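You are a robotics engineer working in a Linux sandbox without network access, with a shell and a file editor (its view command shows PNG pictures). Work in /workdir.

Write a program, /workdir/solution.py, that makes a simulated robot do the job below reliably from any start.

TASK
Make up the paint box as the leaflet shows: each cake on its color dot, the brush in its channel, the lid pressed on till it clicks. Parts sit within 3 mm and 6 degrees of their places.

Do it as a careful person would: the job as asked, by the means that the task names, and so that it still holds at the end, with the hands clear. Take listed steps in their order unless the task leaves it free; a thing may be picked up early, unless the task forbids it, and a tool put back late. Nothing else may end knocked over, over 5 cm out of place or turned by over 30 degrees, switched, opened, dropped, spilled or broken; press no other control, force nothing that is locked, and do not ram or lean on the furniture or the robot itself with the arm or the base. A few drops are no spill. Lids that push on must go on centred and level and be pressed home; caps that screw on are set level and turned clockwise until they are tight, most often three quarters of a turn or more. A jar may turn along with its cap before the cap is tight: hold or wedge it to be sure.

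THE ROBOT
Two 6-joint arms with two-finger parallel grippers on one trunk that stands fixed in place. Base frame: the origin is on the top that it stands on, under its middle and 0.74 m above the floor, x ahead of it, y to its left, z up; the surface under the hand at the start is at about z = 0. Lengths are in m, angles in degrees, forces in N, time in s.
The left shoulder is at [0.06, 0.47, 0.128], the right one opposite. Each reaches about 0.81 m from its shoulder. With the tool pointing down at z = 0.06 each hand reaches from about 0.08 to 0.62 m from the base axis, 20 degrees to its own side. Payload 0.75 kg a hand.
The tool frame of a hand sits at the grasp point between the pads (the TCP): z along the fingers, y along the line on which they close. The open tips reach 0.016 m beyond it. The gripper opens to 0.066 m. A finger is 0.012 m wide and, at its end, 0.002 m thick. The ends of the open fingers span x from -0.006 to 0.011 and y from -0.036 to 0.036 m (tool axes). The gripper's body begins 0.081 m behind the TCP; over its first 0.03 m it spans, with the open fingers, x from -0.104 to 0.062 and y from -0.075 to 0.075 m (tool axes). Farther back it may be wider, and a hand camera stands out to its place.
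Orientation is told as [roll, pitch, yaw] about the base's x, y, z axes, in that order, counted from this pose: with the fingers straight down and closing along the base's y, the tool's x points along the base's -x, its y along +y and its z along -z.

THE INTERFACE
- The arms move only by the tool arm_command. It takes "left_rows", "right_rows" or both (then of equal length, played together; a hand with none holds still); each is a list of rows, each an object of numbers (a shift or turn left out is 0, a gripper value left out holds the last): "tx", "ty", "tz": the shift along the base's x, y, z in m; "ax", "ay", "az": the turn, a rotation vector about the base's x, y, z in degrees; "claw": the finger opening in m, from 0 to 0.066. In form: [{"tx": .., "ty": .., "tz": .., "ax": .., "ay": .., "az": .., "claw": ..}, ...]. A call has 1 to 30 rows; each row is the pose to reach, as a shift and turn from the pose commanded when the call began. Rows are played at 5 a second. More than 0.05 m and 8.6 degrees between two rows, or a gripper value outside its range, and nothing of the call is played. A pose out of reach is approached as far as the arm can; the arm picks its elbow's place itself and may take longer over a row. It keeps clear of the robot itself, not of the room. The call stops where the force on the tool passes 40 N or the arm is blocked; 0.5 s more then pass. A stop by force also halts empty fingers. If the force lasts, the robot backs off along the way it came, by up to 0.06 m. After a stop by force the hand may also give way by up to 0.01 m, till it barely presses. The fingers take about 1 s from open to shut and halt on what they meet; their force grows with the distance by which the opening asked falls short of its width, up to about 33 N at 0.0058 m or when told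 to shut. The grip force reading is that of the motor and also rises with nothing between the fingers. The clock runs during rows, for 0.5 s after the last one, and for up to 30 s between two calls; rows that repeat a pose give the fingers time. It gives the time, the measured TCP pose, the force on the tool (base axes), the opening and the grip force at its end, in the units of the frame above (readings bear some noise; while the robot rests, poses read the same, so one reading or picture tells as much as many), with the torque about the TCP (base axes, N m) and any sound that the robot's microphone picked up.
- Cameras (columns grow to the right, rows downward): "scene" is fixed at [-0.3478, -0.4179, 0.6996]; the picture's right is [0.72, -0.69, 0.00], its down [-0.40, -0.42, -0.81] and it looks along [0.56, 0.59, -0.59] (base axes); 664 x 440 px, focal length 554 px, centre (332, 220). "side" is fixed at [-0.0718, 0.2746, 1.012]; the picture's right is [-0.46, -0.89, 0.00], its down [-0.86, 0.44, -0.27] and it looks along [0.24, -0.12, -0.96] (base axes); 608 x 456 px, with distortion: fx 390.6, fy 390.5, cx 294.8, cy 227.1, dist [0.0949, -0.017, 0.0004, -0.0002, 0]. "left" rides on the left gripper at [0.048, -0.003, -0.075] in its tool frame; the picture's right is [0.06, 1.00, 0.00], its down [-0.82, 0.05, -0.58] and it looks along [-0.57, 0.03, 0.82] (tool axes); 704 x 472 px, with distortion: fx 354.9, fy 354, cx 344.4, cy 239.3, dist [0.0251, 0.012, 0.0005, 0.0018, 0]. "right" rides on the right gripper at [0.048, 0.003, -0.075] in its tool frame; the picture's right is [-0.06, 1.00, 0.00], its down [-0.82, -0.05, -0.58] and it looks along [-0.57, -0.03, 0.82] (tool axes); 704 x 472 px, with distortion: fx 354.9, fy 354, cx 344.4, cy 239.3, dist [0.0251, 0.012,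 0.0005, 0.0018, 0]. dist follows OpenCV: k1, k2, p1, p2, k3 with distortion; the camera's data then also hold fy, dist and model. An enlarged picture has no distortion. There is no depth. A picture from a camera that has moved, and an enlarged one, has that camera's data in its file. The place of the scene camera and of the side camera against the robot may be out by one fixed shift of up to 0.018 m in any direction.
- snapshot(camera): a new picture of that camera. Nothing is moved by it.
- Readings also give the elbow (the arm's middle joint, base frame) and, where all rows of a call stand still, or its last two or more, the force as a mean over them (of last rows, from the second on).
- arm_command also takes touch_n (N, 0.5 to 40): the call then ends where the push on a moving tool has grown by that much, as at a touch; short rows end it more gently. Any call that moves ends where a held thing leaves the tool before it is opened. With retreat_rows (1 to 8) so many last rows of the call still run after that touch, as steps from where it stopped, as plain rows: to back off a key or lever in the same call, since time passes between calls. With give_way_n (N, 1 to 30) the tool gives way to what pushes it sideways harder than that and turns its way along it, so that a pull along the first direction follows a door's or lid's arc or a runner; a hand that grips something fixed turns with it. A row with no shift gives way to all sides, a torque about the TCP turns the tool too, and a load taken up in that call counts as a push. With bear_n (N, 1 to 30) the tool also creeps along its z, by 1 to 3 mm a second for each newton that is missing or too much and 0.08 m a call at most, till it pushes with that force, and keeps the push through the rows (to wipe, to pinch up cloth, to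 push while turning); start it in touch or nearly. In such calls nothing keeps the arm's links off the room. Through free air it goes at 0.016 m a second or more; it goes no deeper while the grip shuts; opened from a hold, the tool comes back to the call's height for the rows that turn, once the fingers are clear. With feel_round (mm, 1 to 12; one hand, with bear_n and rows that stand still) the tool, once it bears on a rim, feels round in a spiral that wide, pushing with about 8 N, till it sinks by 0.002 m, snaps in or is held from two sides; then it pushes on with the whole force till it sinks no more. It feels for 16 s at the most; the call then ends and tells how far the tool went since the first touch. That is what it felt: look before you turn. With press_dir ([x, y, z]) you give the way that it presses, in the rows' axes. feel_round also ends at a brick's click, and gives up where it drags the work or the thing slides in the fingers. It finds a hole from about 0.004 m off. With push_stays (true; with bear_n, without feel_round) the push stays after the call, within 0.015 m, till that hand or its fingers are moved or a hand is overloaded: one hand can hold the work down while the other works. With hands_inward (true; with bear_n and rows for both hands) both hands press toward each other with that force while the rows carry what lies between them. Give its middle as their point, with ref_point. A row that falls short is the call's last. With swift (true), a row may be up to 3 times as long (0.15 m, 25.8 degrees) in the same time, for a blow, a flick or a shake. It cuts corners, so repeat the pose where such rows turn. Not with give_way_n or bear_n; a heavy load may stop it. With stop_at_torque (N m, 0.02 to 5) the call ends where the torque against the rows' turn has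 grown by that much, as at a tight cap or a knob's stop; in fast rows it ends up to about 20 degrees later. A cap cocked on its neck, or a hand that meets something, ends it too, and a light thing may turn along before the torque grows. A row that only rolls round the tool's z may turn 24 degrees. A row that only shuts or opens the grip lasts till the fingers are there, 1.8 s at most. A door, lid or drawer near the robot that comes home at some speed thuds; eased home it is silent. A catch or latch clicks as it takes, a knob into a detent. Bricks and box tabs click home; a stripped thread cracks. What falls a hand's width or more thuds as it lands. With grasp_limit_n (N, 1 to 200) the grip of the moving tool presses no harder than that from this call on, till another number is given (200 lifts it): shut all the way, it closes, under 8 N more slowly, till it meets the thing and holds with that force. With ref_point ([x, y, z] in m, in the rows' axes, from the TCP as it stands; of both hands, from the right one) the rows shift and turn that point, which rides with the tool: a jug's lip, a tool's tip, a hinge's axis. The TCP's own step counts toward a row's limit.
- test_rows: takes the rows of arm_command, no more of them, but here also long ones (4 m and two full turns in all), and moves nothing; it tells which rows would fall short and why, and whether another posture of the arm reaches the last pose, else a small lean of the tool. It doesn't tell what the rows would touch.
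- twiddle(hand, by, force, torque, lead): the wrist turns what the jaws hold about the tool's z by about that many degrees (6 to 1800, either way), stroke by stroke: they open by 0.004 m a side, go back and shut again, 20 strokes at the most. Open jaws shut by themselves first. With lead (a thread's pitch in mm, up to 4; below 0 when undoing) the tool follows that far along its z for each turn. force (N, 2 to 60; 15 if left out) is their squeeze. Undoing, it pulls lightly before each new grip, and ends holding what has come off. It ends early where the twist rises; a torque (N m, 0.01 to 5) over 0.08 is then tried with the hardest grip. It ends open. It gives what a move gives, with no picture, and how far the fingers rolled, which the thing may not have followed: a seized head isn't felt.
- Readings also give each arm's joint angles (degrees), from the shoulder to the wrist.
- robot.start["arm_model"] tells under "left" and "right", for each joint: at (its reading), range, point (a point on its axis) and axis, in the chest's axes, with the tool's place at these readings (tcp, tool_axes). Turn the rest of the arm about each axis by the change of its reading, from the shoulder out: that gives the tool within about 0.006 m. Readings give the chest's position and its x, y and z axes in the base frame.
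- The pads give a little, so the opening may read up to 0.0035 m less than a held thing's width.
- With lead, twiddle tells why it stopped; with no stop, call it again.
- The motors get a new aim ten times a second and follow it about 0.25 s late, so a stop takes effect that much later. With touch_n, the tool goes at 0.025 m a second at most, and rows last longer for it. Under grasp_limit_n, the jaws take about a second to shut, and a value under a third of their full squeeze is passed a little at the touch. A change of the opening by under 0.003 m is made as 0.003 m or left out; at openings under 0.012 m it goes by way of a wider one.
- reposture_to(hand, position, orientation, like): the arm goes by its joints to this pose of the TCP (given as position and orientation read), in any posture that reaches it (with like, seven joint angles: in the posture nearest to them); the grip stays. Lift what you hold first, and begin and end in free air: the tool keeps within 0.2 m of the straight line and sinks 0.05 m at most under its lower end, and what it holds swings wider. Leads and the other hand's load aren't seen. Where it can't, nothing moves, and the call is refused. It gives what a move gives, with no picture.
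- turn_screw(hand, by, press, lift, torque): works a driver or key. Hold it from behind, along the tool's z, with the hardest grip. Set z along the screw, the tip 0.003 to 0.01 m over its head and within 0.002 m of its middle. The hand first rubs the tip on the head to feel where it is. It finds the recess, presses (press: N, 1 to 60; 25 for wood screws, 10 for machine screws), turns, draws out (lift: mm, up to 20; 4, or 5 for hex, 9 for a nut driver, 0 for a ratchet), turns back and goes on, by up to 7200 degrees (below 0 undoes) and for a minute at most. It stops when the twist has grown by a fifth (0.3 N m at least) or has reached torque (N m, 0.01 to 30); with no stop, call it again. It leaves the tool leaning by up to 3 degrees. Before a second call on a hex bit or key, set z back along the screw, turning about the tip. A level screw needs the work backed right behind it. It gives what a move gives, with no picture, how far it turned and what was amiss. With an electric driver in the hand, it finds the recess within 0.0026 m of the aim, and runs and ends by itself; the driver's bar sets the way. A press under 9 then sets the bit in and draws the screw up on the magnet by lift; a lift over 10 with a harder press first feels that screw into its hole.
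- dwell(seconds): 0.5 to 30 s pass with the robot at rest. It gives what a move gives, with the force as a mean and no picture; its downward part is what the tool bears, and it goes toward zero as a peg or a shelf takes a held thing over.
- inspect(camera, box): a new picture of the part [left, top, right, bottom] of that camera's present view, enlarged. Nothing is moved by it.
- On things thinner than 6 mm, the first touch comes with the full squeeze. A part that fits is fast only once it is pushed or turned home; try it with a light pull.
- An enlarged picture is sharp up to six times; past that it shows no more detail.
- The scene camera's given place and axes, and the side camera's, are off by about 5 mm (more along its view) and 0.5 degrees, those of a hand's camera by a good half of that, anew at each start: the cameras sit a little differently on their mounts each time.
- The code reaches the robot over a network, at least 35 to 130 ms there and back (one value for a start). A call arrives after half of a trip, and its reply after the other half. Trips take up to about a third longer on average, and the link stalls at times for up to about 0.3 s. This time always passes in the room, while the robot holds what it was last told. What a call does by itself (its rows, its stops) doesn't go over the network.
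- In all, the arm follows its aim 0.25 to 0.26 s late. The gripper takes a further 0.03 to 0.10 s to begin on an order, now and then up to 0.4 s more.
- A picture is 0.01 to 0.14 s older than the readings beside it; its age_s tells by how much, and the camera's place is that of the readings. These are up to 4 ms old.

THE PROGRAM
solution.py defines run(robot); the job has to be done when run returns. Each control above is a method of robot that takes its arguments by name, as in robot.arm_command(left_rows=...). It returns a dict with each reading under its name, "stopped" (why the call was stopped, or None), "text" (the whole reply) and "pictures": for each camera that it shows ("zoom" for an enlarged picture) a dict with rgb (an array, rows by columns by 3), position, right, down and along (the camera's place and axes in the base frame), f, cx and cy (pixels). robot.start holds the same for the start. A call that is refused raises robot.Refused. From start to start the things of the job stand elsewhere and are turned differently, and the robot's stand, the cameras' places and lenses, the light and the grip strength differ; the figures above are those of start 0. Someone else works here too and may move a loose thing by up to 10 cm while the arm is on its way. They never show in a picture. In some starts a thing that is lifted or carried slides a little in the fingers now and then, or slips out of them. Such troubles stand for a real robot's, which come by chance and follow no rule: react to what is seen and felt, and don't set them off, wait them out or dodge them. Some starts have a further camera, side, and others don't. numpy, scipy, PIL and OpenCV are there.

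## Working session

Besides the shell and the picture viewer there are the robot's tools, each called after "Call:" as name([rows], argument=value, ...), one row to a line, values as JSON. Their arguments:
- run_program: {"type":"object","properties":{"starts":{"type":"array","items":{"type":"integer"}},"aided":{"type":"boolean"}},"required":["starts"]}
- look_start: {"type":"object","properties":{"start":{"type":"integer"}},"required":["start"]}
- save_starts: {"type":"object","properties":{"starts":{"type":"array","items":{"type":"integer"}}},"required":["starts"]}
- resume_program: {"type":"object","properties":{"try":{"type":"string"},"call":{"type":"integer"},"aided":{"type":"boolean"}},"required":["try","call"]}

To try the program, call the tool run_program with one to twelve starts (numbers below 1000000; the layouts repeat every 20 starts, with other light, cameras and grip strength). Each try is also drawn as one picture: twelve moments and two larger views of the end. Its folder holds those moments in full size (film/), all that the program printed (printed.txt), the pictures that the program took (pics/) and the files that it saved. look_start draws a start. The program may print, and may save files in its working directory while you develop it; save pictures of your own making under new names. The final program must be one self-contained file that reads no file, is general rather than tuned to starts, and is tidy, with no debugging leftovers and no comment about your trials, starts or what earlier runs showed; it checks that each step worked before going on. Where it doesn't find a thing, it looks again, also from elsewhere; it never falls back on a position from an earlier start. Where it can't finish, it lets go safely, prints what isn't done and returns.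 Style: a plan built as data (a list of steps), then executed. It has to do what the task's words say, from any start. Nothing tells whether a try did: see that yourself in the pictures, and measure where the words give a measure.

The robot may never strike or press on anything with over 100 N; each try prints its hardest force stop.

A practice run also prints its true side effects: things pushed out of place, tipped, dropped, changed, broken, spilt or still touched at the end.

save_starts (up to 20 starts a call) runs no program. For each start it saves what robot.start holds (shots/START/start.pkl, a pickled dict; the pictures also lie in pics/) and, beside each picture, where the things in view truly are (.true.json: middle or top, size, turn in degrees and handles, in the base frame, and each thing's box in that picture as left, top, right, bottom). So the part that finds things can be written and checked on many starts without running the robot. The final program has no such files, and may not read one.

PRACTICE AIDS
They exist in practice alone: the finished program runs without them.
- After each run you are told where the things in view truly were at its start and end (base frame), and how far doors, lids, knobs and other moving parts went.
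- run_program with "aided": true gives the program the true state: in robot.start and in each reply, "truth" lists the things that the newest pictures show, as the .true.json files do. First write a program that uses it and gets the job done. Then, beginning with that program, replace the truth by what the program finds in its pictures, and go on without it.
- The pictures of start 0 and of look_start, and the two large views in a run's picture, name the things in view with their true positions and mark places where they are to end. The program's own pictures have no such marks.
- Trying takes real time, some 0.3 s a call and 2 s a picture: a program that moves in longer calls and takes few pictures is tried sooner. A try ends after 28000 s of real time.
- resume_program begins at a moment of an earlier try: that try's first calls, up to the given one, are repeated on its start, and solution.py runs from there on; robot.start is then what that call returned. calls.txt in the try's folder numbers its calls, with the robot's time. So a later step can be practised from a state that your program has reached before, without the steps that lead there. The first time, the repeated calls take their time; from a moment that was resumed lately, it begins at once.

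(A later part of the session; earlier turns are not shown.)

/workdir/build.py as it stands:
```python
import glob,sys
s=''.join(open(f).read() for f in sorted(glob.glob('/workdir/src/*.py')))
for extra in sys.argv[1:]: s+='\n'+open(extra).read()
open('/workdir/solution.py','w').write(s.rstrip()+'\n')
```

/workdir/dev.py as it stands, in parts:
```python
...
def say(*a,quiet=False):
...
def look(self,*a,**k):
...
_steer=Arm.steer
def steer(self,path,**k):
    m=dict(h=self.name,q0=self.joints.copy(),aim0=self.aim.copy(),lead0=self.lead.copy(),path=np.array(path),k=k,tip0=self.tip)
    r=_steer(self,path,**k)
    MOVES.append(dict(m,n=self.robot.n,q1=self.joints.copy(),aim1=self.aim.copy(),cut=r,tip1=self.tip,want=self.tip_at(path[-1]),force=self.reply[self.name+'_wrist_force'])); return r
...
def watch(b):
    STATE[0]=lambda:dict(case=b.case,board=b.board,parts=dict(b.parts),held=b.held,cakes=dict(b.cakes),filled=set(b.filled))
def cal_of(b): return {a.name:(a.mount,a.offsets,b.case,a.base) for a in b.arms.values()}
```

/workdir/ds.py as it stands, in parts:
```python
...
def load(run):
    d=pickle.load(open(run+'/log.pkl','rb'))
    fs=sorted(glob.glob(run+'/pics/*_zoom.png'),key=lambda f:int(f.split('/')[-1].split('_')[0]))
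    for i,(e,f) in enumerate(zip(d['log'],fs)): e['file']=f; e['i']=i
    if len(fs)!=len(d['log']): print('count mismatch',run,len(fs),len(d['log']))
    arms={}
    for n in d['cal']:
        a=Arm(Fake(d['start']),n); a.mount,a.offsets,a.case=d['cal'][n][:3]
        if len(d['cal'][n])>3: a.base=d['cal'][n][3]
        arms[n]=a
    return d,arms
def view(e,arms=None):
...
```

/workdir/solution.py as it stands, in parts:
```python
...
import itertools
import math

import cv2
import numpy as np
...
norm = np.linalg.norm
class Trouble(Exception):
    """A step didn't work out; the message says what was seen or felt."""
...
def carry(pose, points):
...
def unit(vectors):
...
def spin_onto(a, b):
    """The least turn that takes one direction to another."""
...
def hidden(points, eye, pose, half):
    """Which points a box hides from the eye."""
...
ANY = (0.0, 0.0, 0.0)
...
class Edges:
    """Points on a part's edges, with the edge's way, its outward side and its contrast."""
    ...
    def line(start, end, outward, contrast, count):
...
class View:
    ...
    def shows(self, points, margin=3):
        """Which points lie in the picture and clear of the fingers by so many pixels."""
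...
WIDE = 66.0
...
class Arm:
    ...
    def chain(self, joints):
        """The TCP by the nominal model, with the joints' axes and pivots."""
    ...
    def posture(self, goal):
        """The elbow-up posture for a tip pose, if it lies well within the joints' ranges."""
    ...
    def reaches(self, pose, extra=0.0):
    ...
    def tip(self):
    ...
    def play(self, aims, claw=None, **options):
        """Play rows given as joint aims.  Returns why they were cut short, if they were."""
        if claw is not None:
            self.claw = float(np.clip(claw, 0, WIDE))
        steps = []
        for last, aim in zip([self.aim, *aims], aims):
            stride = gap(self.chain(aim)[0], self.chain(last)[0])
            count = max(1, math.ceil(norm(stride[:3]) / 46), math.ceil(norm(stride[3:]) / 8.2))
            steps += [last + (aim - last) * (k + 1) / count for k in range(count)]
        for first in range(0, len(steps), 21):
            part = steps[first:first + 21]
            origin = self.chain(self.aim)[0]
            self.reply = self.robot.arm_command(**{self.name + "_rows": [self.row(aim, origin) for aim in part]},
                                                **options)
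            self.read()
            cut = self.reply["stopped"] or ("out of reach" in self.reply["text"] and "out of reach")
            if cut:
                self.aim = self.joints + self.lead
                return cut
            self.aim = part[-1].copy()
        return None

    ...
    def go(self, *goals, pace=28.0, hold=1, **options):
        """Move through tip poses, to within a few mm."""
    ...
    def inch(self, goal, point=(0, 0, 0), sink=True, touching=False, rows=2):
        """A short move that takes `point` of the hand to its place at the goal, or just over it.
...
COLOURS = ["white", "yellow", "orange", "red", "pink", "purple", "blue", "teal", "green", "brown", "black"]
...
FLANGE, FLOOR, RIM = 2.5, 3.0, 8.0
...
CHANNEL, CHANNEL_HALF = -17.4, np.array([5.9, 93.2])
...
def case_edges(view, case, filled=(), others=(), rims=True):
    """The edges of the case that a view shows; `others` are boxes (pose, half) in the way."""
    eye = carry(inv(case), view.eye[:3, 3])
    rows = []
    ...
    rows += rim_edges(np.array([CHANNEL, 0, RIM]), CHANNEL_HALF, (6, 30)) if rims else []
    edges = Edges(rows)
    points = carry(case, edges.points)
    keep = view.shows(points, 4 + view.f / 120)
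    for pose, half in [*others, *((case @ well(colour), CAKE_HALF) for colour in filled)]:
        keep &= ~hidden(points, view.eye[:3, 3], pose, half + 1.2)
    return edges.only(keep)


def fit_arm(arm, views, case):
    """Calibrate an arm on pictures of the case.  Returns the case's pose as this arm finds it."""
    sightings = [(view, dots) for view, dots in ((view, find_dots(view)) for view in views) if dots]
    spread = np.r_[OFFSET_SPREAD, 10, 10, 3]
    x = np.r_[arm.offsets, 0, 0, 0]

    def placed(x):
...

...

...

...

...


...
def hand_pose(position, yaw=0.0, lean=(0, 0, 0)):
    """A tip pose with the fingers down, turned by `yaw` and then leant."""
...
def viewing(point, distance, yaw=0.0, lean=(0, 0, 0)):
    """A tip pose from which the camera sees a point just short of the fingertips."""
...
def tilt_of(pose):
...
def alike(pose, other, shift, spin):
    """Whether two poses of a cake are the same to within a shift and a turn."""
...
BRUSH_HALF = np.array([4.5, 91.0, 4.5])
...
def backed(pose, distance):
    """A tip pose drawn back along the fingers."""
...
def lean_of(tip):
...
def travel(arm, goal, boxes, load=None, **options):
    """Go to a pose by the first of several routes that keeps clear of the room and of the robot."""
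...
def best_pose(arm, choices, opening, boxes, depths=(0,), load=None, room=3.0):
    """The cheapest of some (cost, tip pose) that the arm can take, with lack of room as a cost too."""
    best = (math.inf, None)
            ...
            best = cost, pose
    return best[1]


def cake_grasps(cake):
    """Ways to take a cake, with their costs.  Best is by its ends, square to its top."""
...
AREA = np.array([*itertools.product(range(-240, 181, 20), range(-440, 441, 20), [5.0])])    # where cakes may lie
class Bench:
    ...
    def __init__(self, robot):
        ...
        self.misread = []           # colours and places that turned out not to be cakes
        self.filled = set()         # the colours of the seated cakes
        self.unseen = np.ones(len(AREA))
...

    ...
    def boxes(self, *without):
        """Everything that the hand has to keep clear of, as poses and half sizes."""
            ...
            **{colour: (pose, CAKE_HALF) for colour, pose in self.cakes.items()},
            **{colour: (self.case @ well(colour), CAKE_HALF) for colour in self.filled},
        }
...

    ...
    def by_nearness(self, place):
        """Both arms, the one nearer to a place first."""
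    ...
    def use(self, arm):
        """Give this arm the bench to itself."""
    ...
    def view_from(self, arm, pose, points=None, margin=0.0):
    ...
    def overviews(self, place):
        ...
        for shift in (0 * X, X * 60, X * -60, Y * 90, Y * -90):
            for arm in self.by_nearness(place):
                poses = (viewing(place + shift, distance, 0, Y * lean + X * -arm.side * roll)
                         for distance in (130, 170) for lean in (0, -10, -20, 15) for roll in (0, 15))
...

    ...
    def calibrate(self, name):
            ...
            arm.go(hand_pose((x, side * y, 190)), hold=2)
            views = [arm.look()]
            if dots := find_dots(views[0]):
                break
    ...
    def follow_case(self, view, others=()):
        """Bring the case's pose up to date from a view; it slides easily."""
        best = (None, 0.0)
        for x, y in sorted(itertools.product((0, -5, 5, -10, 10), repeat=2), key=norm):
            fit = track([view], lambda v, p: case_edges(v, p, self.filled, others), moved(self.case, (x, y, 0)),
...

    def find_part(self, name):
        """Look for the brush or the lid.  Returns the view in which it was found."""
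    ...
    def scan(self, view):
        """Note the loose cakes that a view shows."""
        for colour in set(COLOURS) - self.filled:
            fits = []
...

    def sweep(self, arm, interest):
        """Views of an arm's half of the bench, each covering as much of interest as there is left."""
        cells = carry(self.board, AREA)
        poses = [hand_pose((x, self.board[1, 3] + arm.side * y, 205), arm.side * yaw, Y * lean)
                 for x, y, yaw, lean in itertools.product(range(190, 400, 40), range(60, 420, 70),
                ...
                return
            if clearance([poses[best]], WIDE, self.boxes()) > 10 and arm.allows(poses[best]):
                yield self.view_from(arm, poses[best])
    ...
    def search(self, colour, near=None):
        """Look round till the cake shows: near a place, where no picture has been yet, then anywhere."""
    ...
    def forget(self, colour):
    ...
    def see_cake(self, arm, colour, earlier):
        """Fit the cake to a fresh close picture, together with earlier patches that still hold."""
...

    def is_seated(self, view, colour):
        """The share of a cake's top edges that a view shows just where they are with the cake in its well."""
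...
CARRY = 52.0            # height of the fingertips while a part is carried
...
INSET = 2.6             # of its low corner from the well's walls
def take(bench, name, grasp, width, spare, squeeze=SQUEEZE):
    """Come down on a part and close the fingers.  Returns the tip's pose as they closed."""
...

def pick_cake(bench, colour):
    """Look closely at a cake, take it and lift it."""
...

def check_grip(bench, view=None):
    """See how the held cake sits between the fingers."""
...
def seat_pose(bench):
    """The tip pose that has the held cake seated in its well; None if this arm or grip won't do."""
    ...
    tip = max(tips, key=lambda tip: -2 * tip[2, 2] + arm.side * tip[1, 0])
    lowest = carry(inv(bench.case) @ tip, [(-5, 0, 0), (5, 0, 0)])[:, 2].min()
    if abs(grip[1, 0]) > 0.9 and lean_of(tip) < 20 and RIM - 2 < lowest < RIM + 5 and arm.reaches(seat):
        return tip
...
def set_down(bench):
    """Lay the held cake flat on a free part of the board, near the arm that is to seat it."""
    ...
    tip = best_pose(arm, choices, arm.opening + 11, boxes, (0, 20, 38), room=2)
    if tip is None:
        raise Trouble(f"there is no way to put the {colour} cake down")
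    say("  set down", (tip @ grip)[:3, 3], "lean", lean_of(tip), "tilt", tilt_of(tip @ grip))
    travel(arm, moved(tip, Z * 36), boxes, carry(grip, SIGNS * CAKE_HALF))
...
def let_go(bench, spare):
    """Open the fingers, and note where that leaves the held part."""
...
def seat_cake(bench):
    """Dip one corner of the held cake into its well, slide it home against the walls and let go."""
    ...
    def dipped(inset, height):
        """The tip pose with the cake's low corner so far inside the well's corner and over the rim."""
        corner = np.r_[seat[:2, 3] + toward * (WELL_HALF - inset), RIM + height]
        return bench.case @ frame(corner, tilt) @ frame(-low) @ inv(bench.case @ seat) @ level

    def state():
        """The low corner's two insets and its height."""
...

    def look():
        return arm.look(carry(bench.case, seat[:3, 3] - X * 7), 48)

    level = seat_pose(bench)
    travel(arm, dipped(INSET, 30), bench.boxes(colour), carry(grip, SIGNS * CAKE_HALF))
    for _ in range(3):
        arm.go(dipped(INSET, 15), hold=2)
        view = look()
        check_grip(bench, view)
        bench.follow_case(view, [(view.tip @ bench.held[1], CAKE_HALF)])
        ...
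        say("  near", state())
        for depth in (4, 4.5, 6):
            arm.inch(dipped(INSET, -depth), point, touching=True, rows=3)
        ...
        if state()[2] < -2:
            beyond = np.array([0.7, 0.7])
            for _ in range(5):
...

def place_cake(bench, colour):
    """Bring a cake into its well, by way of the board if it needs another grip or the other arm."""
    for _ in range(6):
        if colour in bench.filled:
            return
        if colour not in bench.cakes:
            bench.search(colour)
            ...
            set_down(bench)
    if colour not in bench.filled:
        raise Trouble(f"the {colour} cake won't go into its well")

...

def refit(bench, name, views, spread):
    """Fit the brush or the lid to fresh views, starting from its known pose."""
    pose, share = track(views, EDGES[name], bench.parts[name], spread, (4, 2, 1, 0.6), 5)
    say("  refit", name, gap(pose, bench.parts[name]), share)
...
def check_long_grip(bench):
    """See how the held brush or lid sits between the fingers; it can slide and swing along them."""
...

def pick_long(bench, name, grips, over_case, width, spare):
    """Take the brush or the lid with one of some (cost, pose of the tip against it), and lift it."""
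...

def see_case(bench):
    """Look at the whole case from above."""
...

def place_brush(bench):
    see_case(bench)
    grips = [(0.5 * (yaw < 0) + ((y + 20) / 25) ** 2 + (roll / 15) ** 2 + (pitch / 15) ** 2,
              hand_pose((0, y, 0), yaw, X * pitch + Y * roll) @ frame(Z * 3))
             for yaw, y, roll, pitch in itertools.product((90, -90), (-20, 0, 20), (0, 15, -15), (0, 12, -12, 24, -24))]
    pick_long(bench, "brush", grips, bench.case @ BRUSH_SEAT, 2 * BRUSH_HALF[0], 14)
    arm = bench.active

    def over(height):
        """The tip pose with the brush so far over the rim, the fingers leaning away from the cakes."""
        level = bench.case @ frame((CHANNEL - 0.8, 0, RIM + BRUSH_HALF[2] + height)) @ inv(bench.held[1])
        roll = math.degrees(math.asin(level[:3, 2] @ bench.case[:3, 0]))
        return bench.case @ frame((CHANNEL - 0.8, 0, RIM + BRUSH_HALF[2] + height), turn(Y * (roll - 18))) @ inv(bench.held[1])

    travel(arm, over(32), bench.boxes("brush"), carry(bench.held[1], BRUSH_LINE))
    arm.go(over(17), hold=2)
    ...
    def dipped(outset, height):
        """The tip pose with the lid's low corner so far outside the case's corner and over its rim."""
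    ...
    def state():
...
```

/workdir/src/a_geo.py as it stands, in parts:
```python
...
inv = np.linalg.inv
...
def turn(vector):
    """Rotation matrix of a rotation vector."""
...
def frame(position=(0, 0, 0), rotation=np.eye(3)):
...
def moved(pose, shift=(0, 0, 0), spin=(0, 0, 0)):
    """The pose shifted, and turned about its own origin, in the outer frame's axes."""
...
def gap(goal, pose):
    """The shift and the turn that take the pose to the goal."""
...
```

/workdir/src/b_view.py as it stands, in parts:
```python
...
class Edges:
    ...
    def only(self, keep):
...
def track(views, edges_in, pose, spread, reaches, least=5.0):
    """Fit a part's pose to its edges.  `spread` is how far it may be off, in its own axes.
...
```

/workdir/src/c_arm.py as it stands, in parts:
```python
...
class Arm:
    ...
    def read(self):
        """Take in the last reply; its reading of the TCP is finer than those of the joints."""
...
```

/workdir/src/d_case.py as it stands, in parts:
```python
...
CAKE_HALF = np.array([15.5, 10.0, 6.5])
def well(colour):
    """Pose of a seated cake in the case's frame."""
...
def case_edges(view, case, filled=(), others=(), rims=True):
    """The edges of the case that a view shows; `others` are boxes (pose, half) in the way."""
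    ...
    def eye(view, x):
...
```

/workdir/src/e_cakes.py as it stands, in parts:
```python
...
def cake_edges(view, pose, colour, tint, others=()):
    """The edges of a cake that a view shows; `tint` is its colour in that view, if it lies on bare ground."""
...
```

View /workdir/v/a.png

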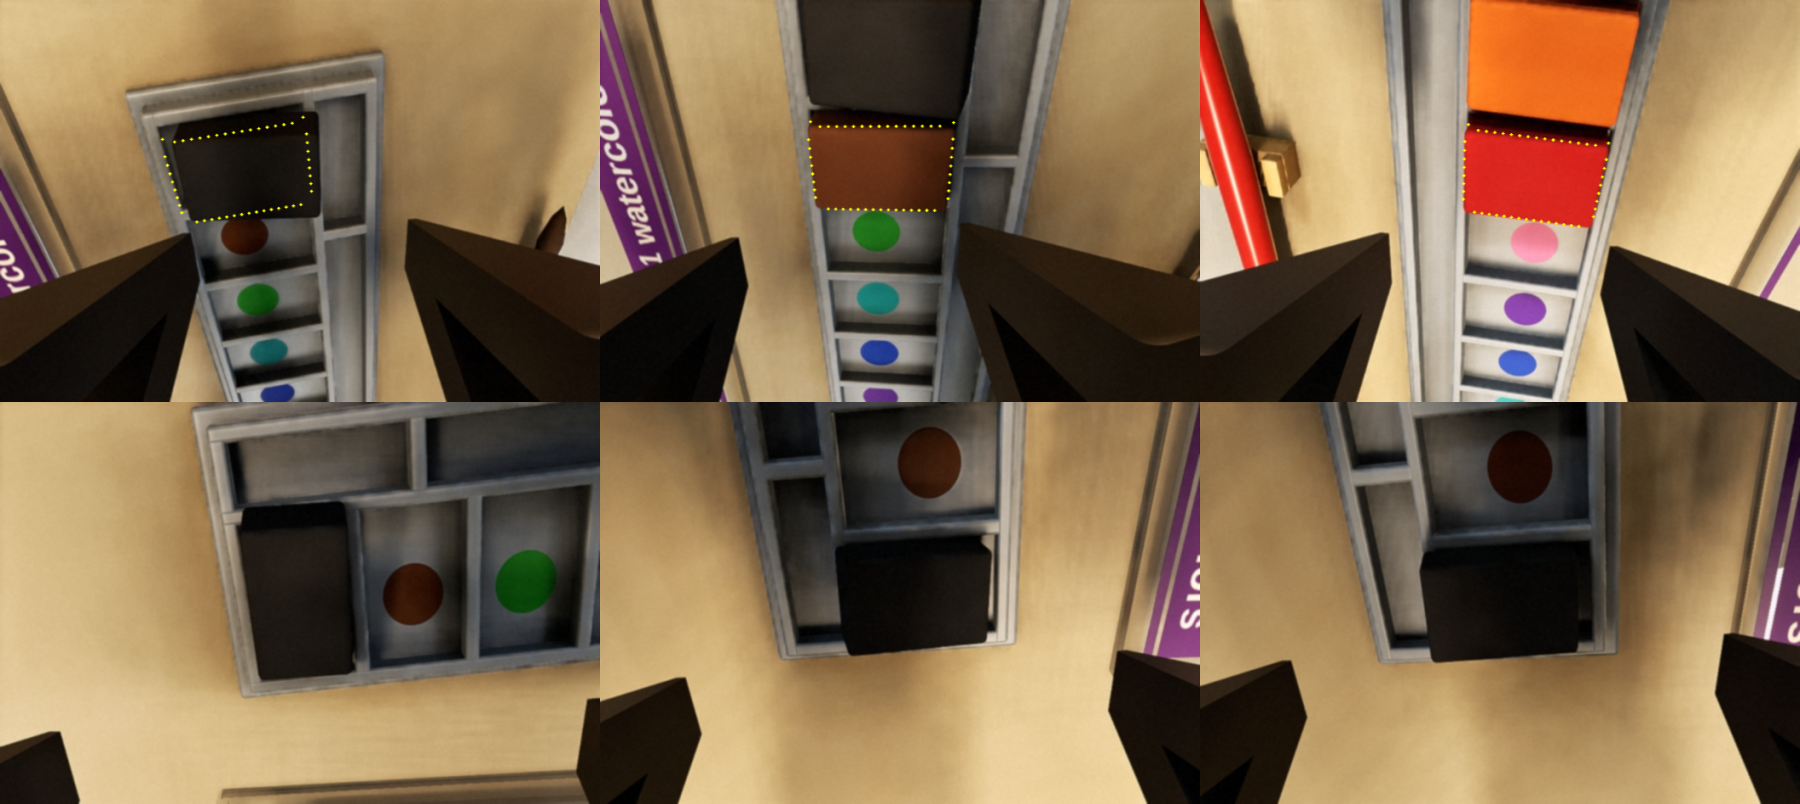

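```bash
cd /workdir && awk -F'|' '$1>=320 && $1<=329' runs/019_start27/log.txt | cut -c1-130; cat > t.py <<'EOF'
exec(open('ds.py').read())
import re
def tops(view,colour,others):
    def edges(_,pose):
        f=cake_edges(view,pose,colour,None,others); return f.only(f.points[:,2]>0)
    return edges
for run in ['runs/016_start22','runs/018_start22','runs/018_start20','runs/018_start27','runs/019_start27']:
    d=pickle.load(open(run+'/log.pkl','rb'))
    fs=sorted(glob.glob(run+'/pics/*_zoom.png'),key=lambda f:int(f.split('/')[-1].split('_')[0]))
    for i,(e,f) in enumerate(zip(d['log'],fs)): e['file']=f; e['i']=i
    for l in open(run+'/log.txt'):
        m=re.match(r'\s*\d+\|\s*(\d+)\s+SEATED\? (\w+) .* ([\d.]+)$',l)
        if not m: continue
        i,c=int(m[1]),m[2]; e=d['log'][i]; v=view(e); st=e['state']
        case=st['case']; filled=st['filled']; best=(None,0)
        for x,y in itertools.product((0,-4,4),repeat=2):
            fit=track([v],lambda v,p:case_edges(v,p,filled,[(case@well(c),CAKE_HALF+2)]),moved(case,(x,y,0)),[2,2,.3,.1,.1,.8],(3,2,1,.6)); best=max(best,fit,key=lambda t:t[1])
            if best[1]>.72: break
        case=best[0]; seat=case@well(c); others=[(case@well(o),CAKE_HALF) for o in filled-{c}]
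        E=tops(v,c,others); out=[]
        for sx,sy in ((0,0),(1,0),(-1,0),(0,1),(0,-1)):
            g=seat@frame((2*sx,2*sy,2.5*abs(sx+sy)),turn((14*sy,-9*sx,0)))
            p,s=track([v],E,g,[1,1,.2,.1,.1,1.0],(1.5,.8,.5),4); o=gap(inv(g)@p,np.eye(4))
            out.append((s,np.abs(o[:2]).max()))
        alt=max(out[1:],key=lambda t:t[0]-(t[1]>1.6))
        if out[0][0]<.93 or alt[0]>out[0][0]-.15: print(run[5:],c,m[3],'seat %.2f %.1f'%out[0],' alts',' '.join('%.2f/%.1f'%t for t in out[1:]))
EOF
python3 t.py
```

```text
 320| 64   grip [-0.17 -0.11 -2.41] [-0.10 -0.11 -0.35 -0.01 -0.05 0.01] 0.98
 324| 65   grip [-0.13 -0.12 -2.47] [0.04 -0.01 -0.05 -0.00 -0.01 0.01] 0.90
 324| 65   case [0.24 0.51 -0.14 -0.01 0.00 -0.10] 0.89
 324| 65   hover [1.00 -1.00] [1.91 1.70 15.79]
 327| 65   near [2.37 3.16 5.59]
 328| 65   dipped [2.65 2.83 -3.18] [1.90 2.00 -0.10]
 329| 65   slid [1.52 0.41 -3.67] [-1.20 -0.60 -0.30]
016_start22 orange 0.92 seat 0.96 0.3  alts 0.82/0.8 0.58/0.8 0.62/0.9 0.64/0.1
016_start22 red 1.00 seat 1.00 0.4  alts 0.88/1.3 0.96/1.4 0.64/0.7 0.58/0.6
016_start22 green 0.96 seat 0.98 0.6  alts 0.83/0.9 0.66/0.9 0.61/0.4 0.71/0.7
016_start22 blue 1.00 seat 0.81 0.3  alts 0.82/1.4 0.57/0.7 0.81/1.0 0.73/0.7
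016_start22 pink 0.67 seat 0.75 0.5  alts 0.60/0.5 0.98/0.7 0.56/0.8 0.46/0.8
018_start22 orange 0.38 seat 0.46 0.9  alts 0.44/0.2 0.88/0.2 0.42/0.4 0.48/0.4
018_start22 green 0.96 seat 0.90 0.3  alts 0.54/0.6 0.53/1.1 0.75/1.0 0.65/0.7
018_start20 orange 0.88 seat 0.90 0.5  alts 0.64/0.5 0.38/0.7 0.61/1.5 0.65/0.7
018_start20 green 0.92 seat 0.92 0.4  alts 0.46/0.8 0.49/0.8 0.71/1.0 0.64/0.8
018_start20 teal 0.94 seat 0.92 0.1  alts 0.51/0.9 0.53/0.9 0.61/1.2 0.83/0.6
018_start20 blue 0.96 seat 0.94 0.3  alts 0.54/1.1 0.33/0.6 0.65/1.2 0.94/0.7
018_start20 purple 0.27 seat 0.90 0.5  alts 0.54/0.7 0.39/0.4 0.64/1.5 0.94/0.5
018_start27 black 0.88 seat 0.86 0.3  alts 0.46/0.9 0.62/1.1 0.75/1.0 0.65/0.9
018_start27 green 0.92 seat 0.92 0.1  alts 0.66/1.5 0.54/0.8 0.79/0.6 0.65/1.3
018_start27 teal 0.80 seat 0.80 0.2  alts 0.54/1.1 0.51/0.8 0.65/1.3 0.94/0.5
019_start27 white 0.93 seat 0.93 0.6  alts 0.44/0.9 0.38/0.9 0.64/0.6 0.67/1.2
019_start27 red 0.83 seat 0.83 0.1  alts 0.50/1.4 0.65/0.9 0.66/1.2 0.62/0.7
019_start27 black 0.58 seat 0.54 0.2  alts 0.56/0.4 0.78/0.9 0.40/0.5 0.50/0.6
019_start27 brown 0.79 seat 0.79 0.0  alts 0.42/0.9 0.53/0.8 0.65/0.7 0.66/1.1
019_start27 green 0.92 seat 0.92 0.3  alts 0.38/0.6 0.61/1.0 0.69/0.8 0.62/1.0
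019_start27 teal 0.94 seat 0.94 0.3  alts 0.50/0.7 0.51/0.7 0.57/1.4 0.94/0.6
019_start27 purple 1.00 seat 1.00 0.4  alts 0.61/0.6 0.47/0.6 0.54/1.5 0.92/0.7
```

```bash
cd /workdir && cat > ed.py <<'EOF'
def sub(path,old,new,count=1):
    s=open(path).read(); assert s.count(old)>=1,(path,old[:60]); open(path,'w').write(s.replace(old,new) if count==0 else s.replace(old,new,count))
def between(path,a,b,new):
    s=open(path).read(); i=s.index(a); j=s.index(b,i) if b else len(s); open(path,'w').write(s[:i]+new+s[j:])
GEO,VIEW,ARM,CASE,CAKE,LONG,ROOM,BENCH,HC,HB,HL,PLAN=['src/'+n+'.py' for n in 'a_geo b_view c_arm d_case e_cakes ee_long f_room g_bench h_cakes i_brush j_lid k_plan'.split()]
EOF
python3 - <<'EOF'
exec(open('ed.py').read())
sub(GEO,"import math\n","import math\nimport re\n")
between(ARM,'        for first in range(0, len(steps), 21):','    def steer(','''        for first in range(0, len(steps), 28):
            part = steps[first:first + 28]
            self.reply = self.robot.arm_command(**{self.name + "_rows": self.rows(part)}, **options)
            self.read()
            cut = self.reply["stopped"] or ("out of reach" in self.reply["text"] and "out of reach")
            if cut:
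                self.aim = self.joints + self.lead * ("now the measured one" not in self.reply["text"])
                return cut
            self.aim = part[-1].copy()
        return None

    def rows(self, aims):
        """Joint aims as rows of a command; their turns may pass half a circle."""
        origin, rows, spin = self.chain(self.aim)[0], [], np.zeros(3)
        for aim in aims:
            step = gap(self.chain(aim)[0], origin)
            spin = min(step[3:], step[3:] - 360 * unit(step[3:]), key=lambda each: norm(each - spin))
            values = *(step[:3] / 1000), *spin, self.claw / 1000
            rows.append(dict(zip(("tx", "ty", "tz", "ax", "ay", "az", "claw"), map(float, values))))
        return rows

    def permits(self, path, skip=0):
        """Whether the robot would follow a joint path, bar its first rows, without meeting itself."""
        aims = [joints + self.lead for joints in path[::-1][::len(path) // 29 + 1][::-1]]
        try:
            text = self.robot.test_rows(**{self.name + "_rows": self.rows(aims)})["text"]
        except self.robot.Refused:
            return False
        short = re.search(r"fall short: row ([\\d, ]+)", text)
        return "short" not in text or bool(short) and max(map(int, re.findall(r"\\d+", short[1]))) <= skip

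    def allows(self, *goals):
        """Whether the arm can take these tip poses, with some room to its own base and to the trunk."""
        nearer = [moved(goal, 7 * unit((post - goal[:3, 3]) * (1, 1, 0)))
                  for goal in (goals[0], goals[-1]) for post in (self.pivots[0], np.zeros(3))]
        path = [self.posture(goal) for goal in goals]
        if any(joints is None for joints in path):
            return False
        path += [joints for joints in map(self.posture, nearer) if joints is not None]
        return self.permits([*np.linspace(self.joints, path[0], 6)[1:-1], *path], skip=4)

''')
sub(ARM,"for first in range(0, len(steps), 28):\n            part = steps[first:first + 28]","for first in range(0, len(steps), 21):\n            part = steps[first:first + 21]")
# case edges with cake tops
between(CASE,"    edges = Edges(rows)\n    points = carry(case, edges.points)","def fit_arm(",'''    edges = Edges(rows)
    points = carry(case, edges.points)
    covered = [hidden(points, view.eye[:3, 3], case @ cake, CAKE_HALF + 1.2) for cake in dict(filled).values()]
    tops = [Edges.line(*carry(cake, [(-x, y, CAKE_HALF[2] - 0.3), (x, y, CAKE_HALF[2] - 0.3)]), Y * np.sign(y), ANY, 4)
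            for cake in dict(filled).values() for x, y in ((12, -9.7), (12, 9.7))]
    edges = Edges([edges.rows[~np.any([*covered, np.zeros(len(points))], 0)], *tops])
    points = carry(case, edges.points)
    keep = view.shows(points, 4 + view.f / 120)
    for pose, half in others:
        keep &= ~hidden(points, view.eye[:3, 3], pose, half + 1.2)
    return edges.only(keep)


''')
sub(CASE,'''"""The edges of the case that a view shows; `others` are boxes (pose, half) in the way."""''','''"""The edges that a view shows of the case and the cakes in it; `others` are boxes in the way."""''')
sub(BENCH,"self.filled = set()         # the colours of the seated cakes","self.filled = {}            # the seated cakes' poses in the case, by colour")
sub(BENCH,"set(COLOURS) - self.filled:","set(COLOURS) - set(self.filled):")
sub(BENCH,"**{colour: (self.case @ well(colour), CAKE_HALF) for colour in self.filled},","**{colour: (self.case @ pose, CAKE_HALF) for colour, pose in self.filled.items()},")
sub(BENCH,'''            for arm in self.by_nearness(place):
                poses =''','''            for arm in map(self.use, self.by_nearness(place)):
                poses =''')
sub(BENCH,'''        cells = carry(self.board, AREA)
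''','''        cells = carry(self.board, AREA)
''')
sub(BENCH,"> 10 and arm.allows(poses[best]):","> 10 and self.use(arm).allows(poses[best]):")
between(BENCH,"        for x, y in sorted(itertools.product((0, -5, 5, -10, 10), repeat=2), key=norm):","        say(",'''        for x, y in sorted(itertools.product((0, -4, 4, -9, 9), repeat=2), key=norm):
            if best[1] > (0.88 if abs(x) + abs(y) < 5 else 0.72):
                break
            fit = track([view], lambda v, p: case_edges(v, p, self.filled, others), moved(self.case, (x, y, 0)),
                        [2, 2, 0.3, 0.1, 0.1, 0.8], (3, 2, 1, 0.6))
            best = max(best, fit, key=lambda each: each[1])
''')
between(BENCH,"    def is_seated(",None,'''    def check_seat(self, colour):
        """Look at a well along the case and across it.  Returns whether its cake lies flat in it."""
        arm, views = self.active, []
        self.filled.pop(colour, None)
        for turned in (False, True):
            seat = self.case @ well(colour)
            self.cakes[colour] = seat
            if turned:
                poses = [((yaw / 30) ** 2 + (lean / 20) ** 2, viewing(seat[:3, 3], 45, yaw, X * -arm.side * lean))
                         for yaw in (0, 30, -30, 180) for lean in (0, 12, 24)]
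                travel(arm, best_pose(arm, poses, WIDE, self.boxes(), room=8), self.boxes(), hold=2, claw=WIDE)
            view = arm.look(seat[:3, 3] - X * 7, 48)
            self.follow_case(view, [(seat, CAKE_HALF + 2)])
            view.eye = inv(self.case) @ view.eye
            views.append(view)
        others = [(pose, CAKE_HALF) for pose in self.filled.values()]

        def top_edges(view, pose):
            found = cake_edges(view, pose, colour, None, others)
            return found.only(found.points[:, 2] > 0)

        fits = []
        for x, y in itertools.product((0, -1, 1), repeat=2):
            guess = well(colour) @ frame((2 * x, 2 * y, 2.5 * bool(x or y)), turn(np.array([14 * y, -9 * x, 0]) / (1 + abs(x * y))))
            fits.append(track(views, top_edges, guess, [1, 1, 1, 2, 2, 1.5], (2, 1.2, 0.7, 0.5), 4))
        pose, share = max(fits, key=lambda fit: fit[1])
        off = gap(pose, well(colour))
        say("  SEATED?", colour, off, share)
        if share < 0.55:
            self.forget(colour)
            raise Trouble(f"the {colour} cake isn't seen at its well")
        self.cakes[colour] = self.case @ pose
        if np.abs(off[:3]).max() < 1.5 and tilt_of(pose) < 5:
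            self.forget(colour)
            self.filled[colour] = frame(well(colour)[:3, 3] + off[:3] * (1, 1, 0), turn(Z * off[5]))
        return colour in self.filled


''')
sub(ROOM,'''    """The cheapest of some (cost, tip pose) that the arm can take, with lack of room as a cost too."""''','''    """The cheapest of some (cost, tip pose) that the arm can take, with lack of room as a cost too."""''')
sub(ROOM,"    return best[1]\n","    if best[1] is None:\n        raise Trouble(f\"the {arm.name} hand can't get to {choices[0][1][:3, 3].round()}\" if choices else \"there is no way to do it\")\n    return best[1]\n")
between(HC,"def pick_cake(","def check_grip(",'''def study_cake(bench, colour):
    """Look closely at a cake.  Returns a grasp for it, with the hand drawn back from there."""
    arm, place = bench.active, bench.cakes[colour][:3, 3]
    choices = [((yaw / 180) ** 2 + (norm(lean) / 15) ** 2, viewing(place, 75, yaw, lean))
               for yaw in range(-150, 181, 30) for lean in ((0, 0, 0), Y * -15, Y * -25, Y * 15, X * 15, X * -15)]
    travel(arm, best_pose(arm, choices, WIDE, bench.boxes(colour), room=10), bench.boxes(), hold=2, claw=WIDE)
    blob = bench.see_cake(arm, colour, [bench.sightings.pop(colour)] if colour in bench.sightings else [])
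    for _ in range(3):
        if blob is None:
            bench.misread.append((colour, place))
            bench.search(colour, place)
            raise Trouble(f"the {colour} cake wasn't at its place any more")
        cake, grasp = bench.cakes[colour], approach_cake(bench, colour)
        blob = bench.see_cake(arm, colour, [blob])
        fresh = bench.cakes[colour]
        if blob is not None and alike(cake, fresh, 4, 8):
            return fresh @ frame(rotation=np.diag(np.sign(np.diag(cake[:3, :3].T @ fresh[:3, :3])))) @ inv(cake) @ grasp
    raise Trouble(f"the pictures of the {colour} cake don't agree")


def approach_cake(bench, colour):
    """Choose a grasp for a cake and go to just short of it."""
    arm, cake = bench.active, bench.cakes[colour]
    present = arm.tip
    choices = [(cost + (norm(gap(pose, present)[3:]) / 400) ** 2, pose) for cost, pose in cake_grasps(cake)]
    grasp = best_pose(arm, choices, lambda pose: 2 * CAKE_HALF[np.abs(pose[:3, 1] @ cake[:3, :3]).argmax()] + 11,
                      bench.boxes(colour), (0, 15, 38), room=2.5)
    travel(arm, backed(grasp, 38), bench.boxes(), hold=2)
    return grasp


def lift_cake(bench, colour, grasp):
    arm, cake = bench.active, bench.cakes[colour]
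    axis = np.abs(grasp[:3, 1] @ cake[:3, :3]).argmax()
    grip = inv(take(bench, f"{colour} cake", grasp, 2 * CAKE_HALF[axis], 11)) @ cake
    bench.held = colour, moved(grip, -Y * grip[1, 3], spin_onto(grip[:3, axis], Y * np.sign(grip[1, axis])))
    arm.go(backed(grasp, 12), moved(backed(grasp, 25), Z * max(CARRY - 20 - grasp[2, 3], 10)))
    check_grip(bench)


''')
sub(HC,'''    if tip is None:
        raise Trouble(f"there is no way to put the {colour} cake down")
''','')
sub(HC,'''    lowest = carry(inv(bench.case) @ tip, [(-5, 0, 0), (5, 0, 0)])[:, 2].min()
    if abs(grip[1, 0]) > 0.9 and lean_of(tip) < 20 and RIM - 2 < lowest < RIM + 5 and arm.reaches(seat):''','''    lowest = carry(inv(bench.case) @ tip, [(-5, 0, 0), (5, 0, 0)])[:, 2].min()
    if abs(grip[1, 0]) > 0.9 and lean_of(tip) < 20 and RIM - 0.5 < lowest < RIM + 5 and arm.reaches(seat):''')
between(HC,"        for depth in (4, 4.5, 6):","def place_cake(",'''        for depth in (3.4, 4, 5.5):
            arm.inch(dipped(INSET, -depth), point, touching=True, rows=3)
            say("  dipped", state(), arm.reply[arm.name + "_wrist_force"])
            if state()[2] < -2:
                break
        if state()[2] < -2 and slide(arm, dipped, lambda: state()[:2], point, 0.3):
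            let_go(bench, 5.5)
            arm.go(moved(arm.tip, Z * 14))
            arm.go(dipped(INSET, 32), hold=2, claw=WIDE)
            return
        arm.go(moved(arm.tip, Z * 12), dipped(INSET, 28))


def slide(arm, pose_at, gaps, point, enough):
    """Slide a held part sideways till two gaps read closed, leading by more wherever it lags."""
    beyond = np.full(2, 0.8 - enough)
    for _ in range(5):
        arm.inch(pose_at(-beyond, 0), point, sink=False, touching=True)
        say("  slid", gaps(), arm.reply[arm.name + "_wrist_force"])
        if gaps().max() < enough:
            return True
        beyond = np.where(gaps() < enough, 0.2 - gaps(), beyond + np.minimum(gaps() - enough, 1.5))
    return False


''')
sub(HC,'''        return bench.case @ frame(corner, tilt) @ frame(-low) @ inv(bench.case @ seat) @ level
''','''        return bench.case @ frame(corner, tilt) @ frame(-low) @ inv(bench.case @ seat) @ level
''')
between(HC,"    def look():","    level = seat_pose(bench)\n    travel","")
sub(HC,"        view = look()\n        check_grip(bench, view)","        view = arm.look(carry(bench.case, seat[:3, 3] - X * 7), 48)\n        check_grip(bench, view)")
between(HC,"        pick_cake(bench, colour)","    if colour not in bench.filled:",'''        grasp = study_cake(bench, colour)
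        for _ in range(3):
            lift_cake(bench, colour, grasp)
            if seat_pose(bench) is not None:
                seat_cake(bench)
            if bench.held:
                set_down(bench)
                break
            if bench.check_seat(colour):
                return
            grasp = approach_cake(bench, colour)
''')
sub(HC,'''        if colour in bench.filled:
            return
        if colour not in bench.cakes''','''        if colour not in bench.cakes''')
sub(HC,'''    if colour not in bench.filled:
        raise Trouble(f"the {colour} cake won't''','''    raise Trouble(f"the {colour} cake won't''')
between(HB,"def pick_long(","def see_case(",'''def pick_long(bench, name, grasps, set_pose, width, spare):
    """Take the brush or the lid by one of some (cost, grasp in its frame) that suits the pose it is to be set in."""
    def squared(grasp):
        grip = inv(grasp)
        return moved(grip, -Y * grip[1, 3], spin_onto(grip[:3, 0], Y * np.sign(grip[1, 0])))

    first, part = bench.find_part(name), bench.parts[name]
    options = [(arm, [(cost, part @ grasp) for cost, grasp in grasps if all(
        arm.posture(pose) is not None for pose in (part @ grasp, moved(set_pose @ inv(squared(grasp)), Z * 35)))])
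               for arm in bench.by_nearness((part + bench.case)[:3, 3] / 2)]
    arm, choices = next((option for option in options if option[1]), options[0])
    grasp = inv(part) @ best_pose(bench.use(arm), choices, width + spare, bench.boxes(name), (0, 15, 38), room=2.5)
    view = bench.view_from(arm, backed(part @ grasp, 38))
    refit(bench, name, [view])
    part = refit(bench, name, [first, view])
    bench.held = name, squared(inv(part) @ take(bench, name, part @ grasp, width, spare))
    arm.go(moved(arm.tip, Z * 12), moved(arm.tip, Z * max(CARRY - arm.tip[2, 3], 20)), pace=14, hold=2)
    check_long_grip(bench)


''')
sub(HB,"def refit(bench, name, views, spread):","def refit(bench, name, views):")
sub(HB,"bench.parts[name], spread, (4, 2, 1, 0.6), 5)","bench.parts[name], [2, 2, 1, 1, 0.5, 1], (4, 2, 1, 0.6), 5)")
between(HB,"def place_brush(","    travel(arm, over(32)",'''def place_brush(bench):
    def set_pose(height):
        """The brush so far over the rim, rolled so that the fingers lean away from the cakes."""
        return bench.case @ frame((CHANNEL - 0.8, 0, RIM + BRUSH_HALF[2] + height), turn(Y * -18))

    def over(height):
        return set_pose(height) @ inv(bench.held[1])

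    see_case(bench)
    grasps = [(0.5 * (yaw < 0) + ((y + 20) / 25) ** 2 + (roll / 15) ** 2 + (pitch / 15) ** 2,
               hand_pose((0, y, 0), yaw, X * pitch + Y * roll) @ frame(Z * 3))
              for yaw, y, roll, pitch in itertools.product((90, -90), (-20, 0, 20), (0, 15, -15), (0, 12, -12, 24, -24))]
    pick_long(bench, "brush", grasps, set_pose(0), 2 * BRUSH_HALF[0], 14)
    arm = bench.active
''')
between(HL,"    beyond = np.array([0.7, 0.7])","    arm.look()\n    let_go","    slide(arm, dipped, lambda: state()[:2], point, -0.2)\n")
sub('dev.py',"filled=set(b.filled)","filled=dict(b.filled)")
EOF
python3 build.py dev.py x6.py && python3 -c "import ast;ast.parse(open('/workdir/solution.py').read())" && python3 -m pyflakes solution.py 2>&1 | head
```

```text
python3.13: No module named pyflakes
```

Call:
run_program(starts=[20,27], aided=true)

```text
start 20: the program ran to its end; ended at 853 s after 770 calls; force stops 0; side effects: none; picture: runs/020_start20/film.png
truly, at the start (base frame, m): paint cake middle [0.091, 0.337, 0.007], turned -145.0 degrees; paint cake middle [0.27, -0.166, 0.016], turned 0.0 degrees; paint cake middle [0.278, 0.285, 0.016], turned 56.0 degrees; paint cake middle [0.405, -0.245, 0.011], turned -31.0 degrees; paint cake middle [0.401, -0.189, 0.016], turned 3.0 degrees; paint cake middle [0.2, 0.255, 0.016], turned -142.0 degrees; paint cake middle [0.281, -0.243, 0.011], turned -53.0 degrees; paint cake middle [0.362, 0.26, 0.016], turned -86.0 degrees; paint cake middle [0.242, -0.116, 0.016], turned 61.0 degrees; paint cake middle [0.384, 0.383, 0.007], turned -98.0 degrees; paint cake middle [0.397, 0.306, 0.016], turned 51.0 degrees; paint brush middle [0.202, 0.07, 0.022], turned -90.0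 degrees; paint case lid middle [0.363, 0.07, 0.018], turned -90.0 degrees; paint case middle [0.272, 0.07, 0.013], turned -90.0 degrees; paint kit board middle [0.297, 0.07, 0.011], turned -90.0 degrees; timer battery middle [0.36, -0.317, 0.029], turned -90.0 degrees
truly, at the end (base frame, m): paint cake middle [0.276, 0.204, 0.019], turned -90.0 degrees; paint cake middle [0.276, 0.18, 0.019], turned -90.0 degrees; paint cake middle [0.276, 0.156, 0.019], turned -90.0 degrees; paint cake middle [0.276, 0.132, 0.019], turned 90.0 degrees; paint cake middle [0.276, 0.108, 0.019], turned -90.0 degrees; paint cake middle [0.276, 0.084, 0.019], turned 90.0 degrees; paint cake middle [0.277, 0.06, 0.019], turned 89.0 degrees; paint cake middle [0.276, 0.036, 0.019], turned -90.0 degrees; paint cake middle [0.276, 0.012, 0.019], turned 90.0 degrees; paint cake middle [0.276, -0.012, 0.019], turned -90.0 degrees; paint cake middle [0.277, -0.036, 0.019], turned 90.0 degrees; paint brush middle [0.252, 0.085, 0.017], turned -89.0 degrees; paint case lid middle [0.363, 0.07, 0.018], turned -90.0 degrees; paint case middle [0.269, 0.084, 0.013], turned -90.0 degrees; paint kit board middle [0.297, 0.07, 0.011], turned -90.0 degrees; day cup middle [0.21, -0.397, 0.015], turned -90.0 degrees
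Traceback (most recent call last):
  File "solution.py", line 1839, in run
    place_brush(b); save(b)
    ~~~~~~~~~~~^^^
  File "solution.py", line 1687, in place_brush
    arm.go(backed(arm.tip, 14), backed(arm.tip, 45), pace=14)
    ~~~~~~^^^^^^^^^^^^^^^^^^^^^^^^^^^^^^^^^^^^^^^^^^^^^^^^^^^
  File "solution.py", line 514, in go
    raise Trouble(f"the {self.name} hand was stopped: {stopped}")
<run_path>.Trouble: the left hand was stopped: out of reach

start 27: the program ran to its end; ended at 1000 s after 813 calls; force stops 0; side effects: none; picture: runs/020_start27/film.png
truly, at the start (base frame, m): paint cake middle [0.198, 0.314, 0.016], turned 153.0 degrees; paint cake middle [0.362, -0.17, 0.016], turned -89.0 degrees; paint cake middle [0.381, 0.252, 0.016], turned 59.0 degrees; paint cake middle [0.214, -0.138, 0.016], turned 16.0 degrees; paint cake middle [0.246, -0.236, 0.016], turned -119.0 degrees; paint cake middle [0.292, 0.27, 0.016], turned -87.0 degrees; paint cake middle [0.276, -0.289, 0.012], turned -18.0 degrees; paint cake middle [0.286, 0.337, 0.01], turned 179.0 degrees; paint cake middle [0.188, -0.294, 0.011], turned 118.0 degrees; paint cake middle [0.3, 0.208, 0.016], turned 121.0 degrees; paint cake middle [0.211, 0.172, 0.016], turned 74.0 degrees; paint brush middle [0.202, 0.02, 0.022], turned -90.0 degrees; paint case lid middle [0.363, 0.02, 0.018], turned -90.0 degrees; paint case middle [0.272, 0.02, 0.013], turned -90.0 degrees; paint kit board middle [0.297, 0.02, 0.011], turned -90.0 degrees; paint box leaflet middle [0.547, 0.022, 0.133], turned -96.0 degrees
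truly, at the end (base frame, m): paint cake middle [0.28, 0.148, 0.019], turned 90.0 degrees; paint cake middle [0.28, 0.124, 0.019], turned -90.0 degrees; paint cake middle [0.28, 0.1, 0.019], turned 90.0 degrees; paint cake middle [0.28, 0.076, 0.019], turned -90.0 degrees; paint cake middle [0.28, 0.052, 0.019], turned 90.0 degrees; paint cake middle [0.28, 0.027, 0.019], turned -90.0 degrees; paint cake middle [0.28, 0.003, 0.019], turned 90.0 degrees; paint cake middle [0.28, -0.021, 0.019], turned -90.0 degrees; paint cake middle [0.28, -0.045, 0.019], turned -90.0 degrees; paint cake middle [0.28, -0.069, 0.019], turned -90.0 degrees; paint cake middle [0.28, -0.093, 0.019], turned 90.0 degrees; paint brush middle [0.257, 0.028, 0.017], turned -90.0 degrees; paint case lid middle [0.273, 0.027, 0.021], turned -90.0 degrees; day cup middle [0.21, -0.374, 0.015], turned -90.0 degrees; day cup middle [0.28, -0.354, 0.015], turned -90.0 degrees; day cup middle [0.28, -0.425, 0.015], turned -90.0 degrees
```

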